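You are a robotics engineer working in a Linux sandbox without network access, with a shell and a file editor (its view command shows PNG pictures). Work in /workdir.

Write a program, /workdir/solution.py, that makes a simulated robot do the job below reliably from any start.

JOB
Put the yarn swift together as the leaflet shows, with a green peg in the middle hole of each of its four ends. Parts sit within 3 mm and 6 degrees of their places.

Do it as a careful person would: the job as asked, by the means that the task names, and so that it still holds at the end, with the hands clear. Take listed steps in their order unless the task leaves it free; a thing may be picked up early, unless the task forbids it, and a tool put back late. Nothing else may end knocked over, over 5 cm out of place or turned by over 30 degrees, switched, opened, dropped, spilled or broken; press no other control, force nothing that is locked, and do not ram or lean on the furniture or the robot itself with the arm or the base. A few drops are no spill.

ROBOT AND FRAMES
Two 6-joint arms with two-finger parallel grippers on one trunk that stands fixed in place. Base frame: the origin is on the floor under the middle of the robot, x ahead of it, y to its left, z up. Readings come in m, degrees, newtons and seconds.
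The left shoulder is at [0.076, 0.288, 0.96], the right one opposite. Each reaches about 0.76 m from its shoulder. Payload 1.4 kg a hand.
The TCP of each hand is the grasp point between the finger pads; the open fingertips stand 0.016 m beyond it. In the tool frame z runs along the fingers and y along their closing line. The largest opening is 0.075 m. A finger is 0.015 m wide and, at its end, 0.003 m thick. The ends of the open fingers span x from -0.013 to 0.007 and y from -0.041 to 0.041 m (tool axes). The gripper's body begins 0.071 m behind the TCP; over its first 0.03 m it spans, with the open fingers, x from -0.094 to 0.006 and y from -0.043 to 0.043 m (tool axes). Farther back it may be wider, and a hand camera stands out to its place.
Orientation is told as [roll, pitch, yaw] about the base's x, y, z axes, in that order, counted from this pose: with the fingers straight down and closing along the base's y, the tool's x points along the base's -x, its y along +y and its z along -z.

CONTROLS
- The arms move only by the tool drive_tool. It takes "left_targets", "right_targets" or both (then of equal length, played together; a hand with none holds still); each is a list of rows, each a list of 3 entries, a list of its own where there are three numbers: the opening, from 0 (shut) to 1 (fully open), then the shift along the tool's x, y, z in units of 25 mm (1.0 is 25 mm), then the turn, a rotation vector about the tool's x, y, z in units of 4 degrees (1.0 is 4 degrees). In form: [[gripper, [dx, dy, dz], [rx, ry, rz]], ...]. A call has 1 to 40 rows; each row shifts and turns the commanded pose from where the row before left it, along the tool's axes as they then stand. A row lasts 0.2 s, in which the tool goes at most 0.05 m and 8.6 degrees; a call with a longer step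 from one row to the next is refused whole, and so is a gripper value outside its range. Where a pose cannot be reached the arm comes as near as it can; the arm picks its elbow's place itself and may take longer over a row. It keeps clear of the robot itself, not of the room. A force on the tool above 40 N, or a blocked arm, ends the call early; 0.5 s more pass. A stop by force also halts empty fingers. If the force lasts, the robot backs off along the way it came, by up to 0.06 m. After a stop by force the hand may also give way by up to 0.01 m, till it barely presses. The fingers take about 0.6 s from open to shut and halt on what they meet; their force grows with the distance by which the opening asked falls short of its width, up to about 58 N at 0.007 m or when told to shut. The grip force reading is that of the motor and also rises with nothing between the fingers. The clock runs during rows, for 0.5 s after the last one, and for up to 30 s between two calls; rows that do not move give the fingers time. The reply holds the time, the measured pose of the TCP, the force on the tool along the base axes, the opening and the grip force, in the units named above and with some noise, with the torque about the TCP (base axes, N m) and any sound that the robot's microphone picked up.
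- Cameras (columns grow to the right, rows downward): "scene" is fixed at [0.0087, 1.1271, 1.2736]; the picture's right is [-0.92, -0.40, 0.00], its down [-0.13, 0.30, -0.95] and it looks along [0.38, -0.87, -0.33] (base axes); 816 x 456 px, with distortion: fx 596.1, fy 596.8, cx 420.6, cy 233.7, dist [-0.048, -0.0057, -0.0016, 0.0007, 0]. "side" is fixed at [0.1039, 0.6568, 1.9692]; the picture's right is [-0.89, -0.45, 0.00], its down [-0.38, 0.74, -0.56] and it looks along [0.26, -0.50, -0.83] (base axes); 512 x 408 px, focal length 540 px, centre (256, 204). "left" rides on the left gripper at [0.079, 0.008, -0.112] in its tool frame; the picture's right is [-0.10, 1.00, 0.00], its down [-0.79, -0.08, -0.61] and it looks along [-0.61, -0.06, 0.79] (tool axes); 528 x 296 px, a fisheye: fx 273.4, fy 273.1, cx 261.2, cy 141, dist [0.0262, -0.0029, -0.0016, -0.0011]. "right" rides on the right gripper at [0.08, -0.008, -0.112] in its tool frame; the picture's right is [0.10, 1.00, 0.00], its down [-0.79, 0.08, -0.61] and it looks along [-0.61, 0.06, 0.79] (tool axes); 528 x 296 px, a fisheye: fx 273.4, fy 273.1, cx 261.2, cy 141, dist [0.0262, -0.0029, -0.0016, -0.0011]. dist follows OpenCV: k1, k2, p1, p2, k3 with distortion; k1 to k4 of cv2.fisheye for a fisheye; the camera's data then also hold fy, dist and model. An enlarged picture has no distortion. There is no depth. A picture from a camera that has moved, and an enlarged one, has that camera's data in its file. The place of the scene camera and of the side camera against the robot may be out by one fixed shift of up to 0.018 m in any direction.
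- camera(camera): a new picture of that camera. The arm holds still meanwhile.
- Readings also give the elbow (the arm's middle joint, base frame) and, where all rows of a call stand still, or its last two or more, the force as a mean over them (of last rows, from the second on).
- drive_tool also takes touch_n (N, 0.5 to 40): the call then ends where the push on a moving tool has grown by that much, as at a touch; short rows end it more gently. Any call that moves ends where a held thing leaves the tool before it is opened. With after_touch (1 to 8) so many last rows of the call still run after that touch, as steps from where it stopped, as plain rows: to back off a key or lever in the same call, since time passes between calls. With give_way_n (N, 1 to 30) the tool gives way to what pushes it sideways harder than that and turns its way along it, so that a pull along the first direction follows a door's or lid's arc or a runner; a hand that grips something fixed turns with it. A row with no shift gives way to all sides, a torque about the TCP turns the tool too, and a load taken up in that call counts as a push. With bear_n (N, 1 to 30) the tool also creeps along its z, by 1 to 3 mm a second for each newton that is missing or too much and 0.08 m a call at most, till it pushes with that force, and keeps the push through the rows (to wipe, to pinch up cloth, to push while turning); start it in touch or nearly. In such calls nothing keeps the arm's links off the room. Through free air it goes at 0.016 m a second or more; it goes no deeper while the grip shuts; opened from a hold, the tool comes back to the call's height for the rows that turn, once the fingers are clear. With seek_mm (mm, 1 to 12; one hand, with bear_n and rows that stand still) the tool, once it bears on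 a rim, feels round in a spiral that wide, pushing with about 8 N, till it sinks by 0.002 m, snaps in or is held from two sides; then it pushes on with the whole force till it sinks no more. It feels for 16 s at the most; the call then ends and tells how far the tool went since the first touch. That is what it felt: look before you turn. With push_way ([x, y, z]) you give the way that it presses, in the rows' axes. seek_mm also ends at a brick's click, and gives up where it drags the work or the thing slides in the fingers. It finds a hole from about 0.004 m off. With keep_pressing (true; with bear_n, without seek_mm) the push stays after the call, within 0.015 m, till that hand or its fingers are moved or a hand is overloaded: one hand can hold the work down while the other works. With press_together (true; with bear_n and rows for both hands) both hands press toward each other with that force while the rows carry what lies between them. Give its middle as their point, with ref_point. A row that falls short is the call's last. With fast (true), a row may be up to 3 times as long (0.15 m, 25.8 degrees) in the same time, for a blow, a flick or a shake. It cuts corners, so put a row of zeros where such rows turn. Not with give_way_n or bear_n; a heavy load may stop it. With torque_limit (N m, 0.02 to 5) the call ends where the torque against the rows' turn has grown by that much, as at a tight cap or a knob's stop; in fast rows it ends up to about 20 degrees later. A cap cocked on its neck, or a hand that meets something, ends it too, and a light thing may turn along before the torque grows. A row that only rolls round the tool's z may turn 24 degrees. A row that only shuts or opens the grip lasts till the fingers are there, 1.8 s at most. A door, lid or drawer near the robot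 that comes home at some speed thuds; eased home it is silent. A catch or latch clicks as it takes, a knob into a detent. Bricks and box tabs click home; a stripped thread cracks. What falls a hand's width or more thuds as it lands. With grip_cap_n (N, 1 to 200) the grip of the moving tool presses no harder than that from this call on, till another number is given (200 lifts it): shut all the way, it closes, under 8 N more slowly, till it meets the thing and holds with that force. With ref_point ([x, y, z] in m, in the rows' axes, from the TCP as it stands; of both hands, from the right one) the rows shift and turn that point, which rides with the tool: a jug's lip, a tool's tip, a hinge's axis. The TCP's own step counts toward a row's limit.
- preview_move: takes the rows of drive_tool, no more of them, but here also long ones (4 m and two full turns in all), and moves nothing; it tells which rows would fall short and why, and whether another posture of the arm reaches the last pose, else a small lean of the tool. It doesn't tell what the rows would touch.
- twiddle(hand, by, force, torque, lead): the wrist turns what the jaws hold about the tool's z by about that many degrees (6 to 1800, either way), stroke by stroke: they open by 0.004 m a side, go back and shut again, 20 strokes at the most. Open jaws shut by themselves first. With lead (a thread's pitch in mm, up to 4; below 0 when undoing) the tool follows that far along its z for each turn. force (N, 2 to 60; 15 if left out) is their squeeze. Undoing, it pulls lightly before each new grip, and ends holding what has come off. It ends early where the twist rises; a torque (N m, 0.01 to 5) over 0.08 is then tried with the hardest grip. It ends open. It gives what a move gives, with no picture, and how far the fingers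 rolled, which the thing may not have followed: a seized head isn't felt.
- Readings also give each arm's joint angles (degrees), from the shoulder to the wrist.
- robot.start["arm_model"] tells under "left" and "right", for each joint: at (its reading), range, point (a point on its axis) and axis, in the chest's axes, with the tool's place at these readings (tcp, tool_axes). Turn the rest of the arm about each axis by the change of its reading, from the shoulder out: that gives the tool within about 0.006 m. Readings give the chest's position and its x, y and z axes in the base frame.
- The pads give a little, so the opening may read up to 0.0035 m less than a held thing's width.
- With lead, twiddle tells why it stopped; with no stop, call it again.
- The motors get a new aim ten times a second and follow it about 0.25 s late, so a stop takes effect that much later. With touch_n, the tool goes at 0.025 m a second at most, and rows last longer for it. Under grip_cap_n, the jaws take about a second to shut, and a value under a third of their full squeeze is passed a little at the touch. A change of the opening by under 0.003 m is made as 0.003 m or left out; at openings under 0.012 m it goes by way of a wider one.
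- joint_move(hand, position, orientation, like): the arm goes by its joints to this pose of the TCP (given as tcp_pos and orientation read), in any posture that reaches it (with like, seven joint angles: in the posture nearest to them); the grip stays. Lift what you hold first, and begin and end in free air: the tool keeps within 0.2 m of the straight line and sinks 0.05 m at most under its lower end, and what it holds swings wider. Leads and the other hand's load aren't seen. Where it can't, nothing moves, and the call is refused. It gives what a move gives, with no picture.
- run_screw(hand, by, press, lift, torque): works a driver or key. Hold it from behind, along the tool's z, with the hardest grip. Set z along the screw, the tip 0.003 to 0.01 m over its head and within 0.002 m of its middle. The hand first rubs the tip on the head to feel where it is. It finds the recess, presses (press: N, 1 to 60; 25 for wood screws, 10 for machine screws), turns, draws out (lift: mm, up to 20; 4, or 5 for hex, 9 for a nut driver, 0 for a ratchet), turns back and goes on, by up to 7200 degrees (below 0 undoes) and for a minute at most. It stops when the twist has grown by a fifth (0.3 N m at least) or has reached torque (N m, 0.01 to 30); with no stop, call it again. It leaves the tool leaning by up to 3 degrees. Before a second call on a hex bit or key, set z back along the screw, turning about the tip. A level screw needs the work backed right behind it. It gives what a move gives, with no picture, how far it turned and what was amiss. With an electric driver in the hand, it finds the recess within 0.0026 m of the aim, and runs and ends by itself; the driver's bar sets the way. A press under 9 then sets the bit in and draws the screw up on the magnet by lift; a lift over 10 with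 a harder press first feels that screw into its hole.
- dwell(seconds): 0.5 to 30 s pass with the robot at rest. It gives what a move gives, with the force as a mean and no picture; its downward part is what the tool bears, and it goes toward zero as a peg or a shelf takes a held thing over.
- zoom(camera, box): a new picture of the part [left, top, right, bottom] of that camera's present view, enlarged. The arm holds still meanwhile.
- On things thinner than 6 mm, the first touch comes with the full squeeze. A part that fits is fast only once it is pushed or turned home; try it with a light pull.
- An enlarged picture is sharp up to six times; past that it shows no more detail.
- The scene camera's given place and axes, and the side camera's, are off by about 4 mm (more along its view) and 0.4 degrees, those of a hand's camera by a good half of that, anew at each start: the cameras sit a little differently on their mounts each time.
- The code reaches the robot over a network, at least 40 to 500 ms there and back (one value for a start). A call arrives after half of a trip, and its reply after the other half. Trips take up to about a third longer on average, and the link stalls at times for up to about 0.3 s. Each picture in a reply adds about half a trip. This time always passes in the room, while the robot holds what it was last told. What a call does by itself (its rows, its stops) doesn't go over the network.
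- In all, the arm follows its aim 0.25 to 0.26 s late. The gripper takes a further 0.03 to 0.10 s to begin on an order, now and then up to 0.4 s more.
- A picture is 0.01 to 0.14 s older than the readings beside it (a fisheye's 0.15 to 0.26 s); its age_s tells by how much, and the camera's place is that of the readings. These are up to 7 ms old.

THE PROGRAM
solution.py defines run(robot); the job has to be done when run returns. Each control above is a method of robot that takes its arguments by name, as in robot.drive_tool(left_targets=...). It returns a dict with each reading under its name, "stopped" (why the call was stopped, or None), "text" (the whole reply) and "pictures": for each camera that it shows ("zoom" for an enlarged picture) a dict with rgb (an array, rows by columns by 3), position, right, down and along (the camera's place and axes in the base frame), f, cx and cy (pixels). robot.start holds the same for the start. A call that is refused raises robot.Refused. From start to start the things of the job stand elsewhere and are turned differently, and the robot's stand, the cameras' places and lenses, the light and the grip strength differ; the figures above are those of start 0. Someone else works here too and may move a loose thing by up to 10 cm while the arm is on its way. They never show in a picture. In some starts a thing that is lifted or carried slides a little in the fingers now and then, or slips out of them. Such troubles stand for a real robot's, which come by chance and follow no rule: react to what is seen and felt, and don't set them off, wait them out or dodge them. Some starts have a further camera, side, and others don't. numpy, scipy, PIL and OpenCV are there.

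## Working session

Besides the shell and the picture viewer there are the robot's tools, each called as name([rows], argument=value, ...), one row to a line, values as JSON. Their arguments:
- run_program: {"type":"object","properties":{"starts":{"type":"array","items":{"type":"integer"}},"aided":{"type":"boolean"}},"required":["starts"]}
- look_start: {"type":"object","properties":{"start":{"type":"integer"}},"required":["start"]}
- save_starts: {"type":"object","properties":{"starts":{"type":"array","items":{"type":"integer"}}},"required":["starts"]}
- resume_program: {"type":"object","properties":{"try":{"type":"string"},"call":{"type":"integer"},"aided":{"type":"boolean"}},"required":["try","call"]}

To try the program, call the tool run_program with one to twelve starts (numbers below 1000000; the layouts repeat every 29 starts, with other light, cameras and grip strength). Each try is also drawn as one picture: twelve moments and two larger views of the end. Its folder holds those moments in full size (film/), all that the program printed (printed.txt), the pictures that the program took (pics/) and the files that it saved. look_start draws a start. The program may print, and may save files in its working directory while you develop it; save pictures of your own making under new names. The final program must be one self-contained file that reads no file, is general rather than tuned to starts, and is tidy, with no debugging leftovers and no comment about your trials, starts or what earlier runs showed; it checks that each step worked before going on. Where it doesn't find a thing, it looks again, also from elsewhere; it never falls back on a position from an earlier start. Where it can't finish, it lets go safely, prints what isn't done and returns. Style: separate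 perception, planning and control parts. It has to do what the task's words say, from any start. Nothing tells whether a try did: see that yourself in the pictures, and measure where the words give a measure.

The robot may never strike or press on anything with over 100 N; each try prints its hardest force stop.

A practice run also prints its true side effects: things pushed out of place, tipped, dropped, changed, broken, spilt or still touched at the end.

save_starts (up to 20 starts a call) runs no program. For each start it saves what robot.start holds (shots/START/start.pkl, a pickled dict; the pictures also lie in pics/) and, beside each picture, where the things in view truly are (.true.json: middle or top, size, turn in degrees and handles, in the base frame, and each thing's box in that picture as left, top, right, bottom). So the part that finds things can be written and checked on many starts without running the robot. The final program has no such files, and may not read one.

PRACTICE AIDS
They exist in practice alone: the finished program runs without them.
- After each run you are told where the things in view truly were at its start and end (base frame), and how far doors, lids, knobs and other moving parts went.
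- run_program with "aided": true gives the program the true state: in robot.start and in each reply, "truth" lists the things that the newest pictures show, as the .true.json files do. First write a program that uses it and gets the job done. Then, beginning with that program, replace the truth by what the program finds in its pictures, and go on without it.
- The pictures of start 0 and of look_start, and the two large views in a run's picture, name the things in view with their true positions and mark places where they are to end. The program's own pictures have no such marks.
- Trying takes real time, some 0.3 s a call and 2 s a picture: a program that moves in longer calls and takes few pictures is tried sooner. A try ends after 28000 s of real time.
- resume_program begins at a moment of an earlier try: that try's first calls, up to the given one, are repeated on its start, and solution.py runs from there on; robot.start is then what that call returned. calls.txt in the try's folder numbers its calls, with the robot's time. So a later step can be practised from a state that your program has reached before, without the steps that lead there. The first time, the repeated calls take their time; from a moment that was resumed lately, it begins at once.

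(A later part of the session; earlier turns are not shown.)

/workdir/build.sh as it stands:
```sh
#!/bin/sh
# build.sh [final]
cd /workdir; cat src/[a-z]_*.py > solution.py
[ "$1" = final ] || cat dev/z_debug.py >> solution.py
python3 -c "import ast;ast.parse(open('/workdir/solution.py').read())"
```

run_program(starts=[54,107,108,109,110,111,112,113,114,115,220,221], aided=true)

```text
start 54: the program ran to its end; ended at 1706 s after 866 calls; force stops 0; side effects: swift peg on the floor; swift peg on the floor; picture: runs/077_start54/film.png
truly, at the start (base frame, m): swift base middle [0.453, 0.009, 0.77], turned 94.0 degrees; dark cross foot middle [0.473, 0.238, 0.763], turned 5.0 degrees; bearing disc middle [0.628, -0.312, 0.75], turned -95.0 degrees; swift arm middle [0.466, 0.318, 0.763], turned 5.0 degrees; swift arm middle [0.459, 0.398, 0.763], turned 5.0 degrees; green yarn peg middle [0.357, -0.244, 0.798], turned -94.0 degrees; green yarn peg middle [0.349, -0.343, 0.798], turned -94.0 degrees; green yarn peg middle [0.456, -0.251, 0.798], turned -94.0 degrees; green yarn peg middle [0.449, -0.351, 0.798], turned -94.0 degrees; closet door middle [0.327, -0.716, 1.056], slid to 0.88 (shut 0.0, open 0.88); swift bar board middle [0.466, 0.318, 0.747], turned -85.0 degrees; swift peg board middle [0.452, -0.311, 0.752], turned -94.0 degrees
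truly, at the end (base frame, m): swift base middle [0.415, 0.04, 0.77], turned 99.0 degrees; dark cross foot middle [0.415, 0.039, 0.749], turned 9.0 degrees; bearing disc middle [0.414, 0.039, 0.764], turned -31.0 degrees; swift arm middle [0.415, 0.04, 0.779], turned 8.0 degrees; swift arm middle [0.415, 0.04, 0.779], turned 99.0 degrees; green yarn peg middle [0.331, -0.619, 0.008], turned -88.0 degrees; green yarn peg middle [0.431, -0.064, 0.822], turned -75.0 degrees; green yarn peg middle [0.441, -0.246, 0.008], turned -36.0 degrees; green yarn peg middle [0.311, 0.026, 0.822], turned -170.0 degrees; swift peg board middle [0.451, -0.311, 0.752], turned -94.0 degrees; swift bar board middle [0.466, 0.321, 0.747], turned -85.0 degrees; closet door middle [0.327, -0.716, 1.056], slid to 0.88 (shut 0.0, open 0.88)
truly, parts that move: closet door slides from 0 (shut) to 880 (open) mm: 880 at the start, 880 to 880 on the way, 880 at the end
Trying again: the swift is not where it was.
Trying again: the second peg is not where it was.
Trying again: the hand did not get to the third peg.
Trying again: the third peg is not where it was.
Trying again: the swift is not where it was.
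Not finished: could not find the first peg. Not in place: first peg.

start 107: the program ran to its end; ended at 656 s after 440 calls; force stops 0; side effects: none; picture: runs/077_start107/film.png
truly, at the start (base frame, m): swift base middle [0.555, -0.004, 0.77], turned 180.0 degrees; dark cross foot middle [0.489, 0.296, 0.763], turned 3.0 degrees; bearing disc middle [0.656, -0.19, 0.752], turned -143.0 degrees; swift arm middle [0.451, 0.381, 0.763], turned 175.0 degrees; swift arm middle [0.481, 0.455, 0.763], turned 3.0 degrees; green yarn peg middle [0.404, -0.224, 0.798], turned -85.0 degrees; green yarn peg middle [0.413, -0.323, 0.798], turned -85.0 degrees; green yarn peg middle [0.504, -0.215, 0.798], turned -85.0 degrees; green yarn peg middle [0.512, -0.315, 0.798], turned -85.0 degrees; closet door middle [0.377, -0.666, 1.056], slid to 0.88 (shut 0.0, open 0.88); swift bar board middle [0.485, 0.375, 0.747], turned -87.0 degrees; swift peg board middle [0.509, -0.275, 0.752], turned -85.0 degrees
truly, at the end (base frame, m): swift base middle [0.451, -0.001, 0.77], turned -180.0 degrees; dark cross foot middle [0.451, -0.001, 0.749], turned -90.0 degrees; bearing disc middle [0.451, -0.001, 0.764], turned -112.0 degrees; swift arm middle [0.451, -0.001, 0.779], turned -180.0 degrees; swift arm middle [0.451, -0.001, 0.779], turned -90.0 degrees; green yarn peg middle [0.346, -0.002, 0.822], turned -41.0 degrees; green yarn peg middle [0.451, -0.106, 0.822], turned -69.0 degrees; green yarn peg middle [0.451, 0.104, 0.822], turned -7.0 degrees; green yarn peg middle [0.556, -0.001, 0.822], turned -11.0 degrees; closet door middle [0.377, -0.666, 1.056], slid to 0.88 (shut 0.0, open 0.88); swift bar board middle [0.485, 0.376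, 0.747], turned -87.0 degrees; swift peg board middle [0.507, -0.276, 0.752], turned -85.0 degrees
truly, parts that move: closet door slides from 0 (shut) to 880 (open) mm: 880 at the start, 880 to 880 on the way, 880 at the end
The yarn swift is together.

start 108: the program ran to its end; ended at 793 s after 514 calls; force stops 0; side effects: swift peg on the floor; picture: runs/077_start108/film.png
truly, at the start (base frame, m): swift base middle [0.517, -0.029, 0.77], turned -43.0 degrees; dark cross foot middle [0.517, 0.195, 0.763], turned 0.0 degrees; bearing disc middle [0.662, -0.262, 0.752], turned -110.0 degrees; swift arm middle [0.516, 0.275, 0.763], turned 0.0 degrees; swift arm middle [0.516, 0.355, 0.763], turned 0.0 degrees; green yarn peg middle [0.418, -0.323, 0.798], turned -85.0 degrees; green yarn peg middle [0.427, -0.423, 0.798], turned -85.0 degrees; green yarn peg middle [0.518, -0.314, 0.798], turned -85.0 degrees; green yarn peg middle [0.527, -0.413, 0.798], turned -85.0 degrees; closet door middle [0.377, -0.766, 1.056], slid to 0.88 (shut 0.0, open 0.88); swift bar board middle [0.516, 0.275, 0.747], turned -90.0 degrees; swift peg board middle [0.523, -0.374, 0.752], turned -85.0 degrees
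truly, at the end (base frame, m): swift base middle [0.465, -0.012, 0.77], turned 5.0 degrees; dark cross foot middle [0.465, -0.013, 0.749], turned -85.0 degrees; bearing disc middle [0.465, -0.013, 0.764], turned -43.0 degrees; swift arm middle [0.465, -0.013, 0.779], turned 53.0 degrees; swift arm middle [0.465, -0.013, 0.779], turned -37.0 degrees; green yarn peg middle [0.277, 0.08, 0.008], turned 136.0 degrees; green yarn peg middle [0.426, -0.422, 0.798], turned -84.0 degrees; green yarn peg middle [0.456, 0.141, 0.748], turned -91.0 degrees; green yarn peg middle [0.566, 0.042, 0.748], turned 124.0 degrees; swift peg board middle [0.522, -0.372, 0.752], turned -84.0 degrees; swift bar board middle [0.516, 0.275, 0.747], turned -90.0 degrees
truly, parts that move: closet door slides from 0 (shut) to 880 (open) mm: 880 at the start, 880 to 880 on the way, 880 at the end
Trying again: the right hand was stopped (stopped in row 5 (right hand): the arm was blocked (hand on something outside); the commanded pose is now the measured one).
Trying again: the hand did not get to the fourth peg.
Trying again: the hand did not get to the fourth peg.
Trying again: the right hand was stopped (stopped in row 5 (right hand): the arm was blocked (hand on something outside); the commanded pose is now the measured one).
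Not finished: the fourth peg is out of reach. Not in place: first peg, fourth peg.

start 109: the program ran to its end; ended at 721 s after 481 calls; force stops 0; side effects: none; picture: runs/077_start109/film.png
truly, at the start (base frame, m): swift base middle [0.501, 0.034, 0.77], turned -8.0 degrees; dark cross foot middle [0.458, 0.285, 0.763], turned -8.0 degrees; bearing disc middle [0.586, -0.301, 0.752], turned -39.0 degrees; swift arm middle [0.469, 0.364, 0.763], turned -8.0 degrees; swift arm middle [0.48, 0.443, 0.763], turned -8.0 degrees; green yarn peg middle [0.369, -0.189, 0.798], turned -95.0 degrees; green yarn peg middle [0.36, -0.289, 0.798], turned -95.0 degrees; green yarn peg middle [0.468, -0.198, 0.798], turned -95.0 degrees; green yarn peg middle [0.459, -0.298, 0.798], turned -95.0 degrees; swift peg board middle [0.463, -0.258, 0.752], turned -95.0 degrees; swift bar board middle [0.469, 0.364, 0.747], turned -98.0 degrees; closet door middle [0.327, -0.666, 1.056], slid to 0.88 (shut 0.0, open 0.88)
truly, at the end (base frame, m): swift base middle [0.413, 0.031, 0.77], turned -75.0 degrees; dark cross foot middle [0.413, 0.032, 0.749], turned 15.0 degrees; bearing disc middle [0.413, 0.032, 0.764], turned -9.0 degrees; swift arm middle [0.413, 0.031, 0.779], turned -75.0 degrees; swift arm middle [0.413, 0.031, 0.779], turned 15.0 degrees; green yarn peg middle [0.385, 0.132, 0.822], turned -61.0 degrees; green yarn peg middle [0.44, -0.071, 0.822], turned -75.0 degrees; green yarn peg middle [0.515, 0.058, 0.822], turned -76.0 degrees; green yarn peg middle [0.312, 0.003, 0.822], turned -40.0 degrees; closet door middle [0.327, -0.666, 1.056], slid to 0.88 (shut 0.0, open 0.88); swift bar board middle [0.469, 0.364, 0.747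], turned -98.0 degrees; swift peg board middle [0.462, -0.259, 0.752], turned -95.0 degrees
truly, parts that move: closet door slides from 0 (shut) to 880 (open) mm: 880 at the start, 880 to 880 on the way, 880 at the end
The yarn swift is together.

start 110: the program ran to its end; ended at 827 s after 475 calls; force stops 0; side effects: none; picture: runs/077_start110/film.png
truly, at the start (base frame, m): swift base middle [0.537, 0.076, 0.77], turned -177.0 degrees; dark cross foot middle [0.519, 0.304, 0.763], turned 6.0 degrees; bearing disc middle [0.678, -0.255, 0.752], turned 14.0 degrees; swift arm middle [0.511, 0.383, 0.763], turned 6.0 degrees; swift arm middle [0.503, 0.463, 0.763], turned 6.0 degrees; green yarn peg middle [0.409, -0.214, 0.798], turned -82.0 degrees; green yarn peg middle [0.423, -0.313, 0.798], turned -82.0 degrees; green yarn peg middle [0.508, -0.199, 0.798], turned -82.0 degrees; green yarn peg middle [0.522, -0.298, 0.798], turned -82.0 degrees; closet door middle [0.377, -0.666, 1.056], slid to 0.88 (shut 0.0, open 0.88); swift bar board middle [0.511, 0.383, 0.747], turned -84.0 degrees; swift peg board middle [0.516, -0.259, 0.752], turned -82.0 degrees
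truly, at the end (base frame, m): swift base middle [0.448, 0.029, 0.77], turned 119.0 degrees; dark cross foot middle [0.448, 0.029, 0.749], turned 29.0 degrees; bearing disc middle [0.448, 0.028, 0.764], turned 26.0 degrees; swift arm middle [0.447, 0.029, 0.779], turned -92.0 degrees; swift arm middle [0.448, 0.029, 0.779], turned -2.0 degrees; green yarn peg middle [0.552, 0.025, 0.822], turned 167.0 degrees; green yarn peg middle [0.332, -0.179, 0.755], turned -27.0 degrees; green yarn peg middle [0.478, 0.15, 0.748], turned -73.0 degrees; green yarn peg middle [0.363, -0.138, 0.748], turned 88.0 degrees; closet door middle [0.377, -0.666, 1.056], slid to 0.88 (shut 0.0, open 0.88); swift bar board middle [0.511, 0.383, 0.747], turned -84.0 degrees; swift peg board middle [0.514, -0.259, 0.752], turned -82.0 degrees
truly, parts that move: closet door slides from 0 (shut) to 880 (open) mm: 880 at the start, 880 to 880 on the way, 880 at the end
Trying again: the first peg is not where it was.
Not finished: the first peg is out of reach. Not in place: first peg.

start 111: the program ran to its end; ended at 2731 s after 1473 calls; force stops 0; side effects: swift peg on the floor; picture: runs/077_start111/film.png
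truly, at the start (base frame, m): swift base middle [0.591, 0.074, 0.77], turned 79.0 degrees; dark cross foot middle [0.513, 0.281, 0.763], turned 0.0 degrees; bearing disc middle [0.634, -0.145, 0.751], turned -92.0 degrees; swift arm middle [0.513, 0.361, 0.763], turned 0.0 degrees; swift arm middle [0.513, 0.441, 0.763], turned 0.0 degrees; green yarn peg middle [0.407, -0.205, 0.798], turned -92.0 degrees; green yarn peg middle [0.403, -0.305, 0.798], turned -92.0 degrees; green yarn peg middle [0.507, -0.209, 0.798], turned -92.0 degrees; green yarn peg middle [0.502, -0.309, 0.798], turned -92.0 degrees; closet door middle [0.377, -0.666, 1.056], slid to 0.88 (shut 0.0, open 0.88); swift bar board middle [0.513, 0.361, 0.747], turned -90.0 degrees; swift peg board middle [0.504, -0.269, 0.752], turned -92.0 degrees
truly, at the end (base frame, m): swift base middle [0.446, 0.048, 0.77], turned 33.0 degrees; dark cross foot middle [0.446, 0.048, 0.749], turned -57.0 degrees; bearing disc middle [0.446, 0.048, 0.764], turned -25.0 degrees; swift arm middle [0.446, 0.048, 0.779], turned 34.0 degrees; swift arm middle [0.446, 0.049, 0.779], turned -56.0 degrees; green yarn peg middle [0.388, 0.136, 0.822], turned 19.0 degrees; green yarn peg middle [0.497, 0.399, 0.008], turned 29.0 degrees; green yarn peg middle [0.358, -0.01, 0.822], turned -58.0 degrees; green yarn peg middle [0.504, -0.039, 0.822], turned -59.0 degrees; closet door middle [0.377, -0.666, 1.056], slid to 0.88 (shut 0.0, open 0.88); swift bar board middle [0.513, 0.361, 0.747], turned -90.0 degrees; swift peg board middle [0.502, -0.27, 0.752], turned -92.0 degrees
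truly, parts that move: closet door slides from 0 (shut) to 880 (open) mm: 880 at the start, 880 to 880 on the way, 880 at the end
Trying again: the swift is not where it was.
Trying again: the swift is not where it was.
Trying again: the swift is not where it was.
Trying again: the swift is not where it was.
Trying again: the swift is not where it was.
Trying again: the swift is not where it was.
Trying again: the swift is not where it was.
Not finished: could not find the fourth peg. Not in place: fourth peg.

start 112: the program ran to its end; ended at 610 s after 401 calls; force stops 0; side effects: none; picture: runs/077_start112/film.png
truly, at the start (base frame, m): swift base middle [0.453, 0.009, 0.77], turned 94.0 degrees; dark cross foot middle [0.473, 0.238, 0.763], turned 5.0 degrees; bearing disc middle [0.628, -0.312, 0.75], turned -95.0 degrees; swift arm middle [0.466, 0.318, 0.763], turned 5.0 degrees; swift arm middle [0.459, 0.398, 0.763], turned 5.0 degrees; green yarn peg middle [0.357, -0.244, 0.798], turned -94.0 degrees; green yarn peg middle [0.349, -0.343, 0.798], turned -94.0 degrees; green yarn peg middle [0.456, -0.251, 0.798], turned -94.0 degrees; green yarn peg middle [0.449, -0.351, 0.798], turned -94.0 degrees; closet door middle [0.327, -0.716, 1.056], slid to 0.88 (shut 0.0, open 0.88); swift bar board middle [0.466, 0.318, 0.747], turned -85.0 degrees; swift peg board middle [0.452, -0.311, 0.752], turned -94.0 degrees
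truly, at the end (base frame, m): swift base middle [0.453, 0.007, 0.77], turned 94.0 degrees; dark cross foot middle [0.453, 0.007, 0.749], turned 4.0 degrees; bearing disc middle [0.453, 0.007, 0.764], turned -61.0 degrees; swift arm middle [0.453, 0.006, 0.779], turned -86.0 degrees; swift arm middle [0.453, 0.006, 0.779], turned 4.0 degrees; green yarn peg middle [0.349, -0.002, 0.822], turned -87.0 degrees; green yarn peg middle [0.461, -0.099, 0.822], turned -68.0 degrees; green yarn peg middle [0.445, 0.111, 0.822], turned -13.0 degrees; green yarn peg middle [0.558, 0.015, 0.822], turned -12.0 degrees; swift peg board middle [0.45, -0.311, 0.752], turned -94.0 degrees; swift bar board middle [0.466, 0.318, 0.747], turned -85.0 degrees; closet door middle [0.327, -0.716, 1.056], slid to 0.88 (shut 0.0, open 0.88)
truly, parts that move: closet door slides from 0 (shut) to 880 (open) mm: 880 at the start, 880 to 880 on the way, 880 at the end
The yarn swift is together.

start 113: the program ran to its end; ended at 782 s after 466 calls; force stops 0; side effects: none; picture: runs/077_start113/film.png
truly, at the start (base frame, m): swift base middle [0.531, -0.03, 0.77], turned 161.0 degrees; dark cross foot middle [0.448, 0.23, 0.763], turned 3.0 degrees; bearing disc middle [0.635, -0.334, 0.749], turned 177.0 degrees; swift arm middle [0.462, 0.322, 0.763], turned -172.0 degrees; swift arm middle [0.439, 0.389, 0.763], turned 3.0 degrees; green yarn peg middle [0.351, -0.248, 0.798], turned -89.0 degrees; green yarn peg middle [0.353, -0.348, 0.798], turned -89.0 degrees; green yarn peg middle [0.451, -0.246, 0.798], turned -89.0 degrees; green yarn peg middle [0.453, -0.346, 0.798], turned -89.0 degrees; closet door middle [0.327, -0.716, 1.056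], slid to 0.88 (shut 0.0, open 0.88); swift bar board middle [0.444, 0.31, 0.747], turned -87.0 degrees; swift peg board middle [0.452, -0.306, 0.752], turned -89.0 degrees
truly, at the end (base frame, m): swift base middle [0.407, -0.032, 0.77], turned 106.0 degrees; dark cross foot middle [0.407, -0.032, 0.749], turned 16.0 degrees; bearing disc middle [0.407, -0.032, 0.764], turned -105.0 degrees; swift arm middle [0.407, -0.032, 0.779], turned 106.0 degrees; swift arm middle [0.408, -0.032, 0.779], turned 16.0 degrees; green yarn peg middle [0.508, -0.003, 0.822], turned -27.0 degrees; green yarn peg middle [0.436, -0.133, 0.822], turned -48.0 degrees; green yarn peg middle [0.378, 0.069, 0.822], turned -56.0 degrees; green yarn peg middle [0.307, -0.061, 0.822], turned -41.0 degrees; swift bar board middle [0.444, 0.31, 0.747], turned -87.0 degrees; swift peg board middle [0.451, -0.307, 0.752], turned -89.0 degrees; closet door middle [0.327, -0.716, 1.056], slid to 0.88 (shut 0.0, open 0.88)
truly, parts that move: closet door slides from 0 (shut) to 880 (open) mm: 880 at the start, 880 to 880 on the way, 880 at the end
The yarn swift is together.

start 114: the program ran to its end; ended at 787 s after 422 calls; force stops 0; side effects: none; picture: runs/077_start114/film.png
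truly, at the start (base frame, m): swift base middle [0.372, 0.091, 0.77], turned -138.0 degrees; dark cross foot middle [0.389, 0.339, 0.763], turned 4.0 degrees; bearing disc middle [0.466, -0.208, 0.752], turned -58.0 degrees; swift arm middle [0.384, 0.418, 0.763], turned 4.0 degrees; swift arm middle [0.379, 0.498, 0.763], turned 4.0 degrees; green yarn peg middle [0.297, -0.135, 0.798], turned -95.0 degrees; green yarn peg middle [0.289, -0.235, 0.798], turned -95.0 degrees; green yarn peg middle [0.397, -0.143, 0.798], turned -95.0 degrees; green yarn peg middle [0.389, -0.243, 0.798], turned -95.0 degrees; swift peg board middle [0.392, -0.203, 0.752], turned -95.0 degrees; swift bar board middle [0.384, 0.418, 0.747], turned -86.0 degrees; closet door middle [0.277, -0.616, 1.056], slid to 0.88 (shut 0.0, open 0.88)
truly, at the end (base frame, m): swift base middle [0.373, 0.092, 0.77], turned -138.0 degrees; dark cross foot middle [0.374, 0.092, 0.749], turned -47.0 degrees; bearing disc middle [0.373, 0.092, 0.764], turned -31.0 degrees; swift arm middle [0.373, 0.092, 0.779], turned 43.0 degrees; swift arm middle [0.373, 0.092, 0.779], turned -48.0 degrees; green yarn peg middle [0.303, 0.17, 0.822], turned -37.0 degrees; green yarn peg middle [0.451, 0.163, 0.822], turned -42.0 degrees; green yarn peg middle [0.296, 0.021, 0.822], turned -69.0 degrees; green yarn peg middle [0.444, 0.014, 0.822], turned -62.0 degrees; closet door middle [0.277, -0.616, 1.056], slid to 0.88 (shut 0.0, open 0.88); swift bar board middle [0.384, 0.418, 0.747], turned -86.0 degrees; swift peg board middle [0.391, -0.202, 0.752], turned -95.0 degrees
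truly, parts that move: closet door slides from 0 (shut) to 880 (open) mm: 880 at the start, 880 to 880 on the way, 880 at the end
Trying again: the left hand was stopped (stopped in row 6 (left hand): the held thing left the tool; the commanded pose is now the measured one).
The yarn swift is together.

start 115: the program ran to its end; ended at 930 s after 615 calls; force stops 0; side effects: none; picture: runs/077_start115/film.png
truly, at the start (base frame, m): swift base middle [0.579, -0.096, 0.77], turned 40.0 degrees; dark cross foot middle [0.524, 0.176, 0.763], turned -2.0 degrees; bearing disc middle [0.58, -0.344, 0.752], turned -78.0 degrees; swift arm middle [0.527, 0.256, 0.763], turned -2.0 degrees; swift arm middle [0.529, 0.336, 0.763], turned -2.0 degrees; green yarn peg middle [0.417, -0.303, 0.798], turned -95.0 degrees; green yarn peg middle [0.408, -0.402, 0.798], turned -95.0 degrees; green yarn peg middle [0.517, -0.311, 0.798], turned -95.0 degrees; green yarn peg middle [0.508, -0.411, 0.798], turned -95.0 degrees; swift peg board middle [0.511, -0.371, 0.752], turned -95.0 degrees; swift bar board middle [0.527, 0.256, 0.747], turned -92.0 degrees
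truly, at the end (base frame, m): swift base middle [0.452, -0.02, 0.77], turned 2.0 degrees; dark cross foot middle [0.452, -0.02, 0.749], turned -88.0 degrees; bearing disc middle [0.452, -0.02, 0.764], turned -32.0 degrees; swift arm middle [0.453, -0.02, 0.779], turned 92.0 degrees; swift arm middle [0.453, -0.02, 0.779], turned 3.0 degrees; green yarn peg middle [0.45, 0.085, 0.822], turned -76.0 degrees; green yarn peg middle [0.557, -0.016, 0.822], turned -31.0 degrees; green yarn peg middle [0.347, -0.025, 0.822], turned 28.0 degrees; green yarn peg middle [0.455, -0.125, 0.822], turned -32.0 degrees; swift peg board middle [0.51, -0.371, 0.752], turned -95.0 degrees; swift bar board middle [0.527, 0.256, 0.747], turned -92.0 degrees
truly, parts that move: closet door slides from 0 (shut) to 880 (open) mm: 880 at the start, 880 to 880 on the way, 880 at the end
Trying again: the third peg is not where it was.
Trying again: the swift is not where it was.
The yarn swift is together.

start 220: the program ran to its end; ended at 639 s after 438 calls; force stops 0; side effects: none; picture: runs/077_start220/film.png
truly, at the start (base frame, m): swift base middle [0.598, 0.077, 0.77], turned -75.0 degrees; dark cross foot middle [0.528, 0.355, 0.763], turned 14.0 degrees; bearing disc middle [0.655, -0.209, 0.752], turned 101.0 degrees; swift arm middle [0.508, 0.433, 0.763], turned 14.0 degrees; swift arm middle [0.488, 0.51, 0.763], turned 14.0 degrees; green yarn peg middle [0.396, -0.145, 0.798], turned -93.0 degrees; green yarn peg middle [0.39, -0.245, 0.798], turned -93.0 degrees; green yarn peg middle [0.496, -0.151, 0.798], turned -93.0 degrees; green yarn peg middle [0.49, -0.251, 0.798], turned -93.0 degrees; closet door middle [0.377, -0.616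, 1.056], slid to 0.88 (shut 0.0, open 0.88); swift bar board middle [0.508, 0.433, 0.747], turned -76.0 degrees; swift peg board middle [0.492, -0.211, 0.752], turned -93.0 degrees
truly, at the end (base frame, m): swift base middle [0.424, 0.046, 0.77], turned -45.0 degrees; dark cross foot middle [0.424, 0.046, 0.749], turned 45.0 degrees; bearing disc middle [0.424, 0.046, 0.764], turned -169.0 degrees; swift arm middle [0.424, 0.046, 0.779], turned -46.0 degrees; swift arm middle [0.424, 0.046, 0.779], turned 44.0 degrees; green yarn peg middle [0.352, 0.122, 0.822], turned -66.0 degrees; green yarn peg middle [0.497, -0.03, 0.822], turned -78.0 degrees; green yarn peg middle [0.5, 0.119, 0.822], turned -47.0 degrees; green yarn peg middle [0.348, -0.026, 0.822], turned -47.0 degrees; closet door middle [0.377, -0.616, 1.056], slid to 0.88 (shut 0.0, open 0.88); swift peg board middle [0.49, -0.213, 0.752], turned -93.0 degrees; swift bar board middle [0.508, 0.433, 0.747], turned -76.0 degrees
truly, parts that move: closet door slides from 0 (shut) to 880 (open) mm: 880 at the start, 880 to 880 on the way, 880 at the end
The yarn swift is together.

start 221: the program ran to its end; ended at 2309 s after 1135 calls; force stops 0; side effects: swift peg on the floor; picture: runs/077_start221/film.png
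truly, at the start (base frame, m): swift base middle [0.512, 0.088, 0.77], turned 123.0 degrees; dark cross foot middle [0.465, 0.332, 0.763], turned 4.0 degrees; bearing disc middle [0.548, -0.249, 0.752], turned 4.0 degrees; swift arm middle [0.459, 0.412, 0.763], turned 4.0 degrees; swift arm middle [0.454, 0.491, 0.763], turned 4.0 degrees; green yarn peg middle [0.373, -0.153, 0.798], turned -96.0 degrees; green yarn peg middle [0.362, -0.252, 0.798], turned -96.0 degrees; green yarn peg middle [0.473, -0.164, 0.798], turned -96.0 degrees; green yarn peg middle [0.462, -0.263, 0.798], turned -96.0 degrees; closet door middle [0.327, -0.616, 1.056], slid to 0.88 (shut 0.0, open 0.88); swift bar board middle [0.459, 0.412, 0.747], turned -86.0 degrees; swift peg board middle [0.466, -0.223, 0.752], turned -96.0 degrees
truly, at the end (base frame, m): swift base middle [0.401, 0.052, 0.77], turned 117.0 degrees; dark cross foot middle [0.401, 0.052, 0.749], turned 27.0 degrees; bearing disc middle [0.401, 0.052, 0.764], turned 71.0 degrees; swift arm middle [0.401, 0.053, 0.779], turned 112.0 degrees; swift arm middle [0.401, 0.053, 0.779], turned -159.0 degrees; green yarn peg middle [0.566, 0.142, 0.748], turned -78.0 degrees; green yarn peg middle [0.304, 0.235, 0.008], turned 154.0 degrees; green yarn peg middle [0.44, -0.045, 0.822], turned 168.0 degrees; green yarn peg middle [0.303, 0.015, 0.822], turned -74.0 degrees; closet door middle [0.327, -0.616, 1.056], slid to 0.88 (shut 0.0, open 0.88); swift bar board middle [0.459, 0.412, 0.747], turned -86.0 degrees; swift peg board middle [0.464, -0.224, 0.752], turned -96.0 degrees
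truly, parts that move: closet door slides from 0 (shut) to 880 (open) mm: 880 at the start, 880 to 880 on the way, 880 at the end
Trying again: the swift is not where it was.
Trying again: the hand did not get to the fourth peg.
Trying again: the swift is not where it was.
Not finished: could not find the second peg. Not in place: first peg, second peg.
```

```bash
cd /workdir; cp -r src bak/src_24; ./build.sh final; cd dev; cat t100.py; time python3 t100.py 077 2>&1 | cut -c1-220 | head -60
```

```text
"""every call with loose pegs on the swift: did a loose peg turn in its hole (sign of shaking)? grouped by what the call did"""
from relook import *
import collections,re
S=collections.defaultdict(lambda:[0,0,0]); ev=[]
for f in sorted(sum([glob.glob('/workdir/runs/'+p+'_start*') for p in sys.argv[1].split(',')],[])):
    if not os.path.exists(f+'/rec.pkl'): continue
    R=Run(f); prev=None; order={}; quiet=99
    for n,c in enumerate(R.calls,1):
        T=R.truth(n); b=[t for t in T if t['name'].endswith('base')]; arms=[t for t in T if t['name'].endswith('swift arm')]
        side='left' if 'left_targets' in c[1] else 'right' if 'right_targets' in c[1] else None
        kind=c[0]
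        if side:
            o=c[1][side+'_targets'][0][0]
            kind='cap%d'%c[1]['grip_cap_n'] if c[1].get('grip_cap_n') else 'open' if o>order.get(side,1) else 'shut' if o<order.get(side,1) else 'move'
            order[side]=o
        if not b or len(arms)<2: continue
        o=np.array(b[0]['centre']); 
        tcps={s:np.array(c[2][s+'_tcp_pos']) for s in SIDES if s+'_tcp_pos' in c[2]}
        if tcps: last=tcps; widths={s:c[2][s+'_gripper_width'] for s in SIDES}
        pegs=[t for t in T if 'yarn peg' in t['name'] and np.linalg.norm((t['centre']-o)[:2])<0.13 and abs(t['centre'][2]-0.822)<0.012]
        loose=[t for t in pegs if all(np.linalg.norm(last[s]-t['centre'])>0.06 for s in last)]
        if side and kind=='move':
            near=[t for t in T if 'yarn peg' in t['name'] and np.linalg.norm(last[side]-t['centre'])<0.06]
            kind='move-held-in' if near and widths[side]<0.017 and near[0]['centre'][2]<0.841 and np.linalg.norm((near[0]['centre']-o)[:2])<0.13 else 'move'
        if side and kind in('open','shut') and not any(np.linalg.norm(last[side]-t['centre'])<0.06 for t in pegs): kind+='-far'
        cur=(o,arms[0]['yaw'],loose)
        if prev and prev[2]:
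            spin=wrap(arms[0]['yaw']-prev[1],90); d=0
            for t in prev[2]:
                u=min(pegs,key=lambda u:np.linalg.norm(np.subtract(u['centre'],t['centre'])),default=None)
                d=max(d,99 if u is None or np.linalg.norm(np.subtract(u['centre'],t['centre']))>0.03 else abs(wrap(u['yaw']-t['yaw']-spin,360)))
            if quiet>3:
                S[kind][0]+=1; S[kind][1]+=d>2.5; S[kind][2]+=d>8
                if d>2.5: ev.append((f[-12:],n,kind,len(prev[2]),int(d),'base %.0f'%(1000*np.linalg.norm(o-prev[0]))))
            quiet=0 if d>2.5 else quiet+1
        prev=cur
for k,v in S.items(): print(k,v)
for e in ev: print(*e)
zoom [1544, 0, 0]
cap200 [229, 0, 0]
move [1328, 4, 3]
cap15 [69, 0, 0]
cap6 [69, 0, 0]
cap2 [69, 0, 0]
cap1 [140, 6, 6]
move-held-in [358, 2, 0]
dwell [14, 0, 0]
077_start108 385 cap1 2 22 base 0
077_start108 420 move 1 99 base 6
077_start110 449 cap1 3 99 base 5
077_start111 345 cap1 2 23 base 6
077_start115 283 cap1 1 23 base 4
077_start221 412 cap1 3 28 base 13
077_start221 636 move 2 4 base 0
077_start221 856 move 2 99 base 6
077_start221 969 move-held-in 1 3 base 2
/077_start54 398 cap1 2 18 base 8
/077_start54 550 move 1 99 base 0
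/077_start54 713 move-held-in 1 3 base 0
real	0m1.334s
user	0m1.381s
sys	0m0.080s
```

```bash
cd /workdir/dev; for a in "108 380 387" "110 444 451" "111 340 347" "115 278 285" "221 407 414" "54 393 400"; do echo "== $a"; python3 rat.py $a | cut -c1-170; done; python3 t100.py 060,065,067,071,072 | cut -c1-120
```

```text
== 108 380 387
380 z        b465,-26 a0/0/0 a0/-90/0 p0/-39/0 p0/-10/0 p0/-11/0 let_go jaw 0/15 -> jaw 0/6 -> jaw 0/2.5 -> jaw 0/1 -> jaw 18/1 -> jaw 40/200 -> ease_off  h0.1 m[0.8 0.1]
381 d  583.8 b465,-26 a0/0/0 a0/-90/0 p0/-39/0 p1/-10/0 p0/-11/0
382 d  585.3 b465,-26 a0/0/0 a0/-90/0 p0/-39/0 p1/-10/0 p0/-11/0
383 d  586.8 b465,-26 a0/0/1 a0/-90/0 p-1/-39/0 p1/-10/1 p0/-11/0
384 d  590.1 b465,-26 a0/0/0 a0/-90/0 p1/-11/0 p0/-11/0 p0/-39/0
385 d  591.6 b465,-26 a0/-1/1 a1/-91/3 p-1/-34/1 p-1/-34/6 p3/-58/1
386 d  593.4 b467,-28 a0/8/1 a1/-81/3 p-1/-71/1 p3/-25/4 p5/-25/4
387 d  595.9 b458,-32 a3/58/5 a3/-32/4 p7/-10/64 p-1/91/4 p-3/1/5
== 110 444 451
444 z        b452,18 a0/-59/0 a0/31/0 p0/-21/0 p0/-53/0 p0/-81/0 p0/-50/0 let_go jaw 0/15 -> jaw 0/6 -> jaw 0/2.5 -> jaw 0/1 -> jaw 18/1 -> jaw 40/200 -> ease_off  h0.2 m
445 d  737.7 b452,18 a0/-59/0 a0/31/1 p2/-21/1 p0/-53/0 p-1/-81/1 p0/-50/0
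446 d  739.3 b452,18 a0/-59/0 a0/31/0 p0/-21/0 p0/-53/0 p0/-81/1 p0/-50/0
447 d  740.9 b452,18 a0/-59/0 a0/31/0 p0/-20/0 p0/-53/0 p0/-81/1 p0/-50/0
448 d  743.2 b452,18 a0/-59/0 a0/31/0 p0/-20/0 p0/-53/0 p0/-81/2 p0/-50/0
449 d  744.7 b450,23 a0/-61/1 a2/29/4 p-4/-27/5 p-23/-147/90 p9/-126/5 p-1/-50/2
450 d  746.5 b453,30 a1/-70/4 a1/21/4 p-1/-81/4 p-74/-117/90 p5/144/4 p-5/-103/2
451 d  749.1 b449,26 a0/-114/0 a0/-24/0 p-74/88/90 p1/99/2 p-74/-73/90
== 111 340 347
340 z        b449,29 a0/29/0 a0/-61/0 p0/-32/0 p0/-45/0 p0/-50/0 let_go jaw 0/15 -> jaw 0/6 -> jaw 0/2.5 -> jaw 0/1 -> jaw 19/1 -> jaw 40/200 -> ease_off  h0.1 m[0.4 -0.4
341 d  579.9 b449,29 a0/29/0 a0/-61/0 p1/-32/0 p0/-45/0 p0/-50/0
342 d  581.4 b449,29 a0/29/0 a0/-61/0 p1/-32/0 p0/-45/0 p0/-50/0
343 d  583.0 b449,29 a0/29/0 a0/-61/0 p0/-32/0 p0/-45/0 p0/-50/0
344 d  584.6 b449,29 a0/29/0 a0/-61/0 p0/-32/0 p0/-45/0 p0/-50/0
345 d  586.1 b443,31 a0/26/0 a1/-64/2 p6/-32/1 p0/-52/2 p6/-30/2
346 d  587.9 b444,31 a1/28/1 a1/-62/2 p2/38/2 p-1/-97/1 p2/-28/3
347 d  590.5 b447,44 a1/63/1 a1/-27/3 p-2/6/1 p4/6/2 p-1/51/2
== 115 278 285
278 z        b480,-63 a0/0/0 a0/-90/0 p0/-51/0 p0/-57/0   h0.9 m[-0.4 0.1] l0.0 t0.0 above0.8 dt[0.13 0.01]
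279 d  406.0 b480,-63 a0/0/0 a0/-90/0 p0/-51/0 p0/-57/0
280 d  407.4 b480,-63 a0/0/0 a0/-90/0 p1/-51/1 p0/-57/0
281 d  408.8 b480,-63 a0/0/0 a0/-90/1 p-1/-51/0 p0/-57/0
282 d  411.0 b480,-63 a0/0/0 a1/-90/1 p-2/-51/0 p0/-56/0
283 d  412.4 b484,-64 a0/3/0 a0/-88/1 p1/-76/2 p1/-34/3
284 d  414.0 b479,-63 a1/6/2 a3/-84/1 p-3/-28/2 p1/-40/2
285 d  416.4 b476,-64 a1/-15/2 a2/-105/2 p0/-50/2 p10/-72/6
== 221 407 414
407 z        b407,47 a0/-60/0 a0/30/0 p0/-69/0 p0/-77/0 p1/-50/0 p0/-68/0 let_go jaw 0/15 -> jaw 0/6 -> jaw 0/2.5 -> jaw 0/1 -> jaw 19/1 -> jaw 40/200 -> ease_off  h0.3 m
408 d  719.4 b407,47 a0/-60/0 a0/30/0 p0/-69/0 p0/-77/0 p1/-50/0 p0/-68/0
409 d  721.1 b407,47 a0/-60/0 a0/31/0 p0/-69/0 p0/-77/0 p2/-50/0 p0/-68/0
410 d  722.8 b407,47 a0/-60/0 a0/31/0 p1/-69/0 p0/-77/0 p0/-51/0 p0/-68/0
411 d  725.3 b407,47 a0/-60/0 a0/31/0 p1/-68/0 p0/-77/0 p-1/-51/0 p0/-68/0
412 d  727.0 b401,59 a1/-66/3 a1/24/2 p-3/-98/2 p4/-55/5 p5/-9/3 p-1/-100/4
413 d  728.9 b405,61 a2/-73/5 a2/18/5 p11/-83/7 p0/-62/6 p-7/-52/6 p4/-106/3
414 d  731.6 b396,63 a2/-78/4 a3/14/2 p-1/-109/4 p6/-89/2 p8/24/1 p0/-112/6
== 54 393 400
393 z        b454,7 a0/-88/0 a0/2/0 p1/-98/1 p0/-15/0 p0/-11/0   h0.9 m[0.3 0.0] l0.9 t0.0 above0.9 dt[-0.03 0.05] spin-2.1
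394 d  629.8 b454,7 a0/-88/0 a0/2/0 p2/-98/1 p0/-15/0 p0/-11/0
395 d  631.3 b454,7 a0/-88/0 a0/2/0 p2/-98/1 p0/-15/0 p0/-11/0
396 d  632.8 b454,7 a0/-88/0 a0/2/0 p2/-98/1 p0/-15/0 p0/-11/0
397 d  636.2 b454,7 a0/-88/0 a0/2/0 p3/-98/2 p0/-15/0 p0/-11/0
398 d  637.9 b447,3 a1/-92/2 a1/-1/2 p-1/-37/3 p-1/-14/3 p3/-103/1
399 d  639.6 b445,4 a1/-81/1 a1/9/3 p3/-70/6 p2/-47/2 p-1/-26/2
400 d  642.2 b440,3 a0/-105/1 a1/-15/3 p7/-98/4 p3/-25/2 p-3/-94/4
zoom [4671, 1, 1]
move [3665, 3, 2]
shut-far [240, 0, 0]
open [390, 2, 2]
cap3 [95, 6, 6]
cap200 [147, 2, 1]
move-held-in [1213, 1, 1]
dwell [271, 0, 0]
cap1 [45, 6, 6]
shut [69, 1, 0]
open-far [4, 0, 0]
060_start183 268 cap3 1 12 base 3
065_start186 360 cap3 3 99 base 1
065_start187 404 cap3 3 11 base 0
065_start187 428 cap3 3 36 base 3
065_start188 529 cap1 3 99 base 7
065_start189 388 cap1 3 99 base 17
065_start190 439 cap1 3 35 base 3
065_start191 651 cap3 3 44 base 11
065_start192 704 cap200 3 7 base 1
065_start203 566 cap200 3 21 base 3
065_start204 556 cap1 3 22 base 8
065_start205 425 cap1 3 48 base 13
065_start206 515 cap3 3 56 base 4
065_start207 659 cap1 3 99 base 2
/071_start48 187 zoom 1 22 base 1
/071_start48 401 shut 3 4 base 2
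/071_start48 881 move 2 6 base 1
/071_start48 931 move-held-in 2 99 base 5
/071_start54 401 open 3 99 base 1
/072_start54 424 open 2 103 base 2
/072_start54 457 move 1 99 base 17
/072_start54 590 move 2 99 base 6
```

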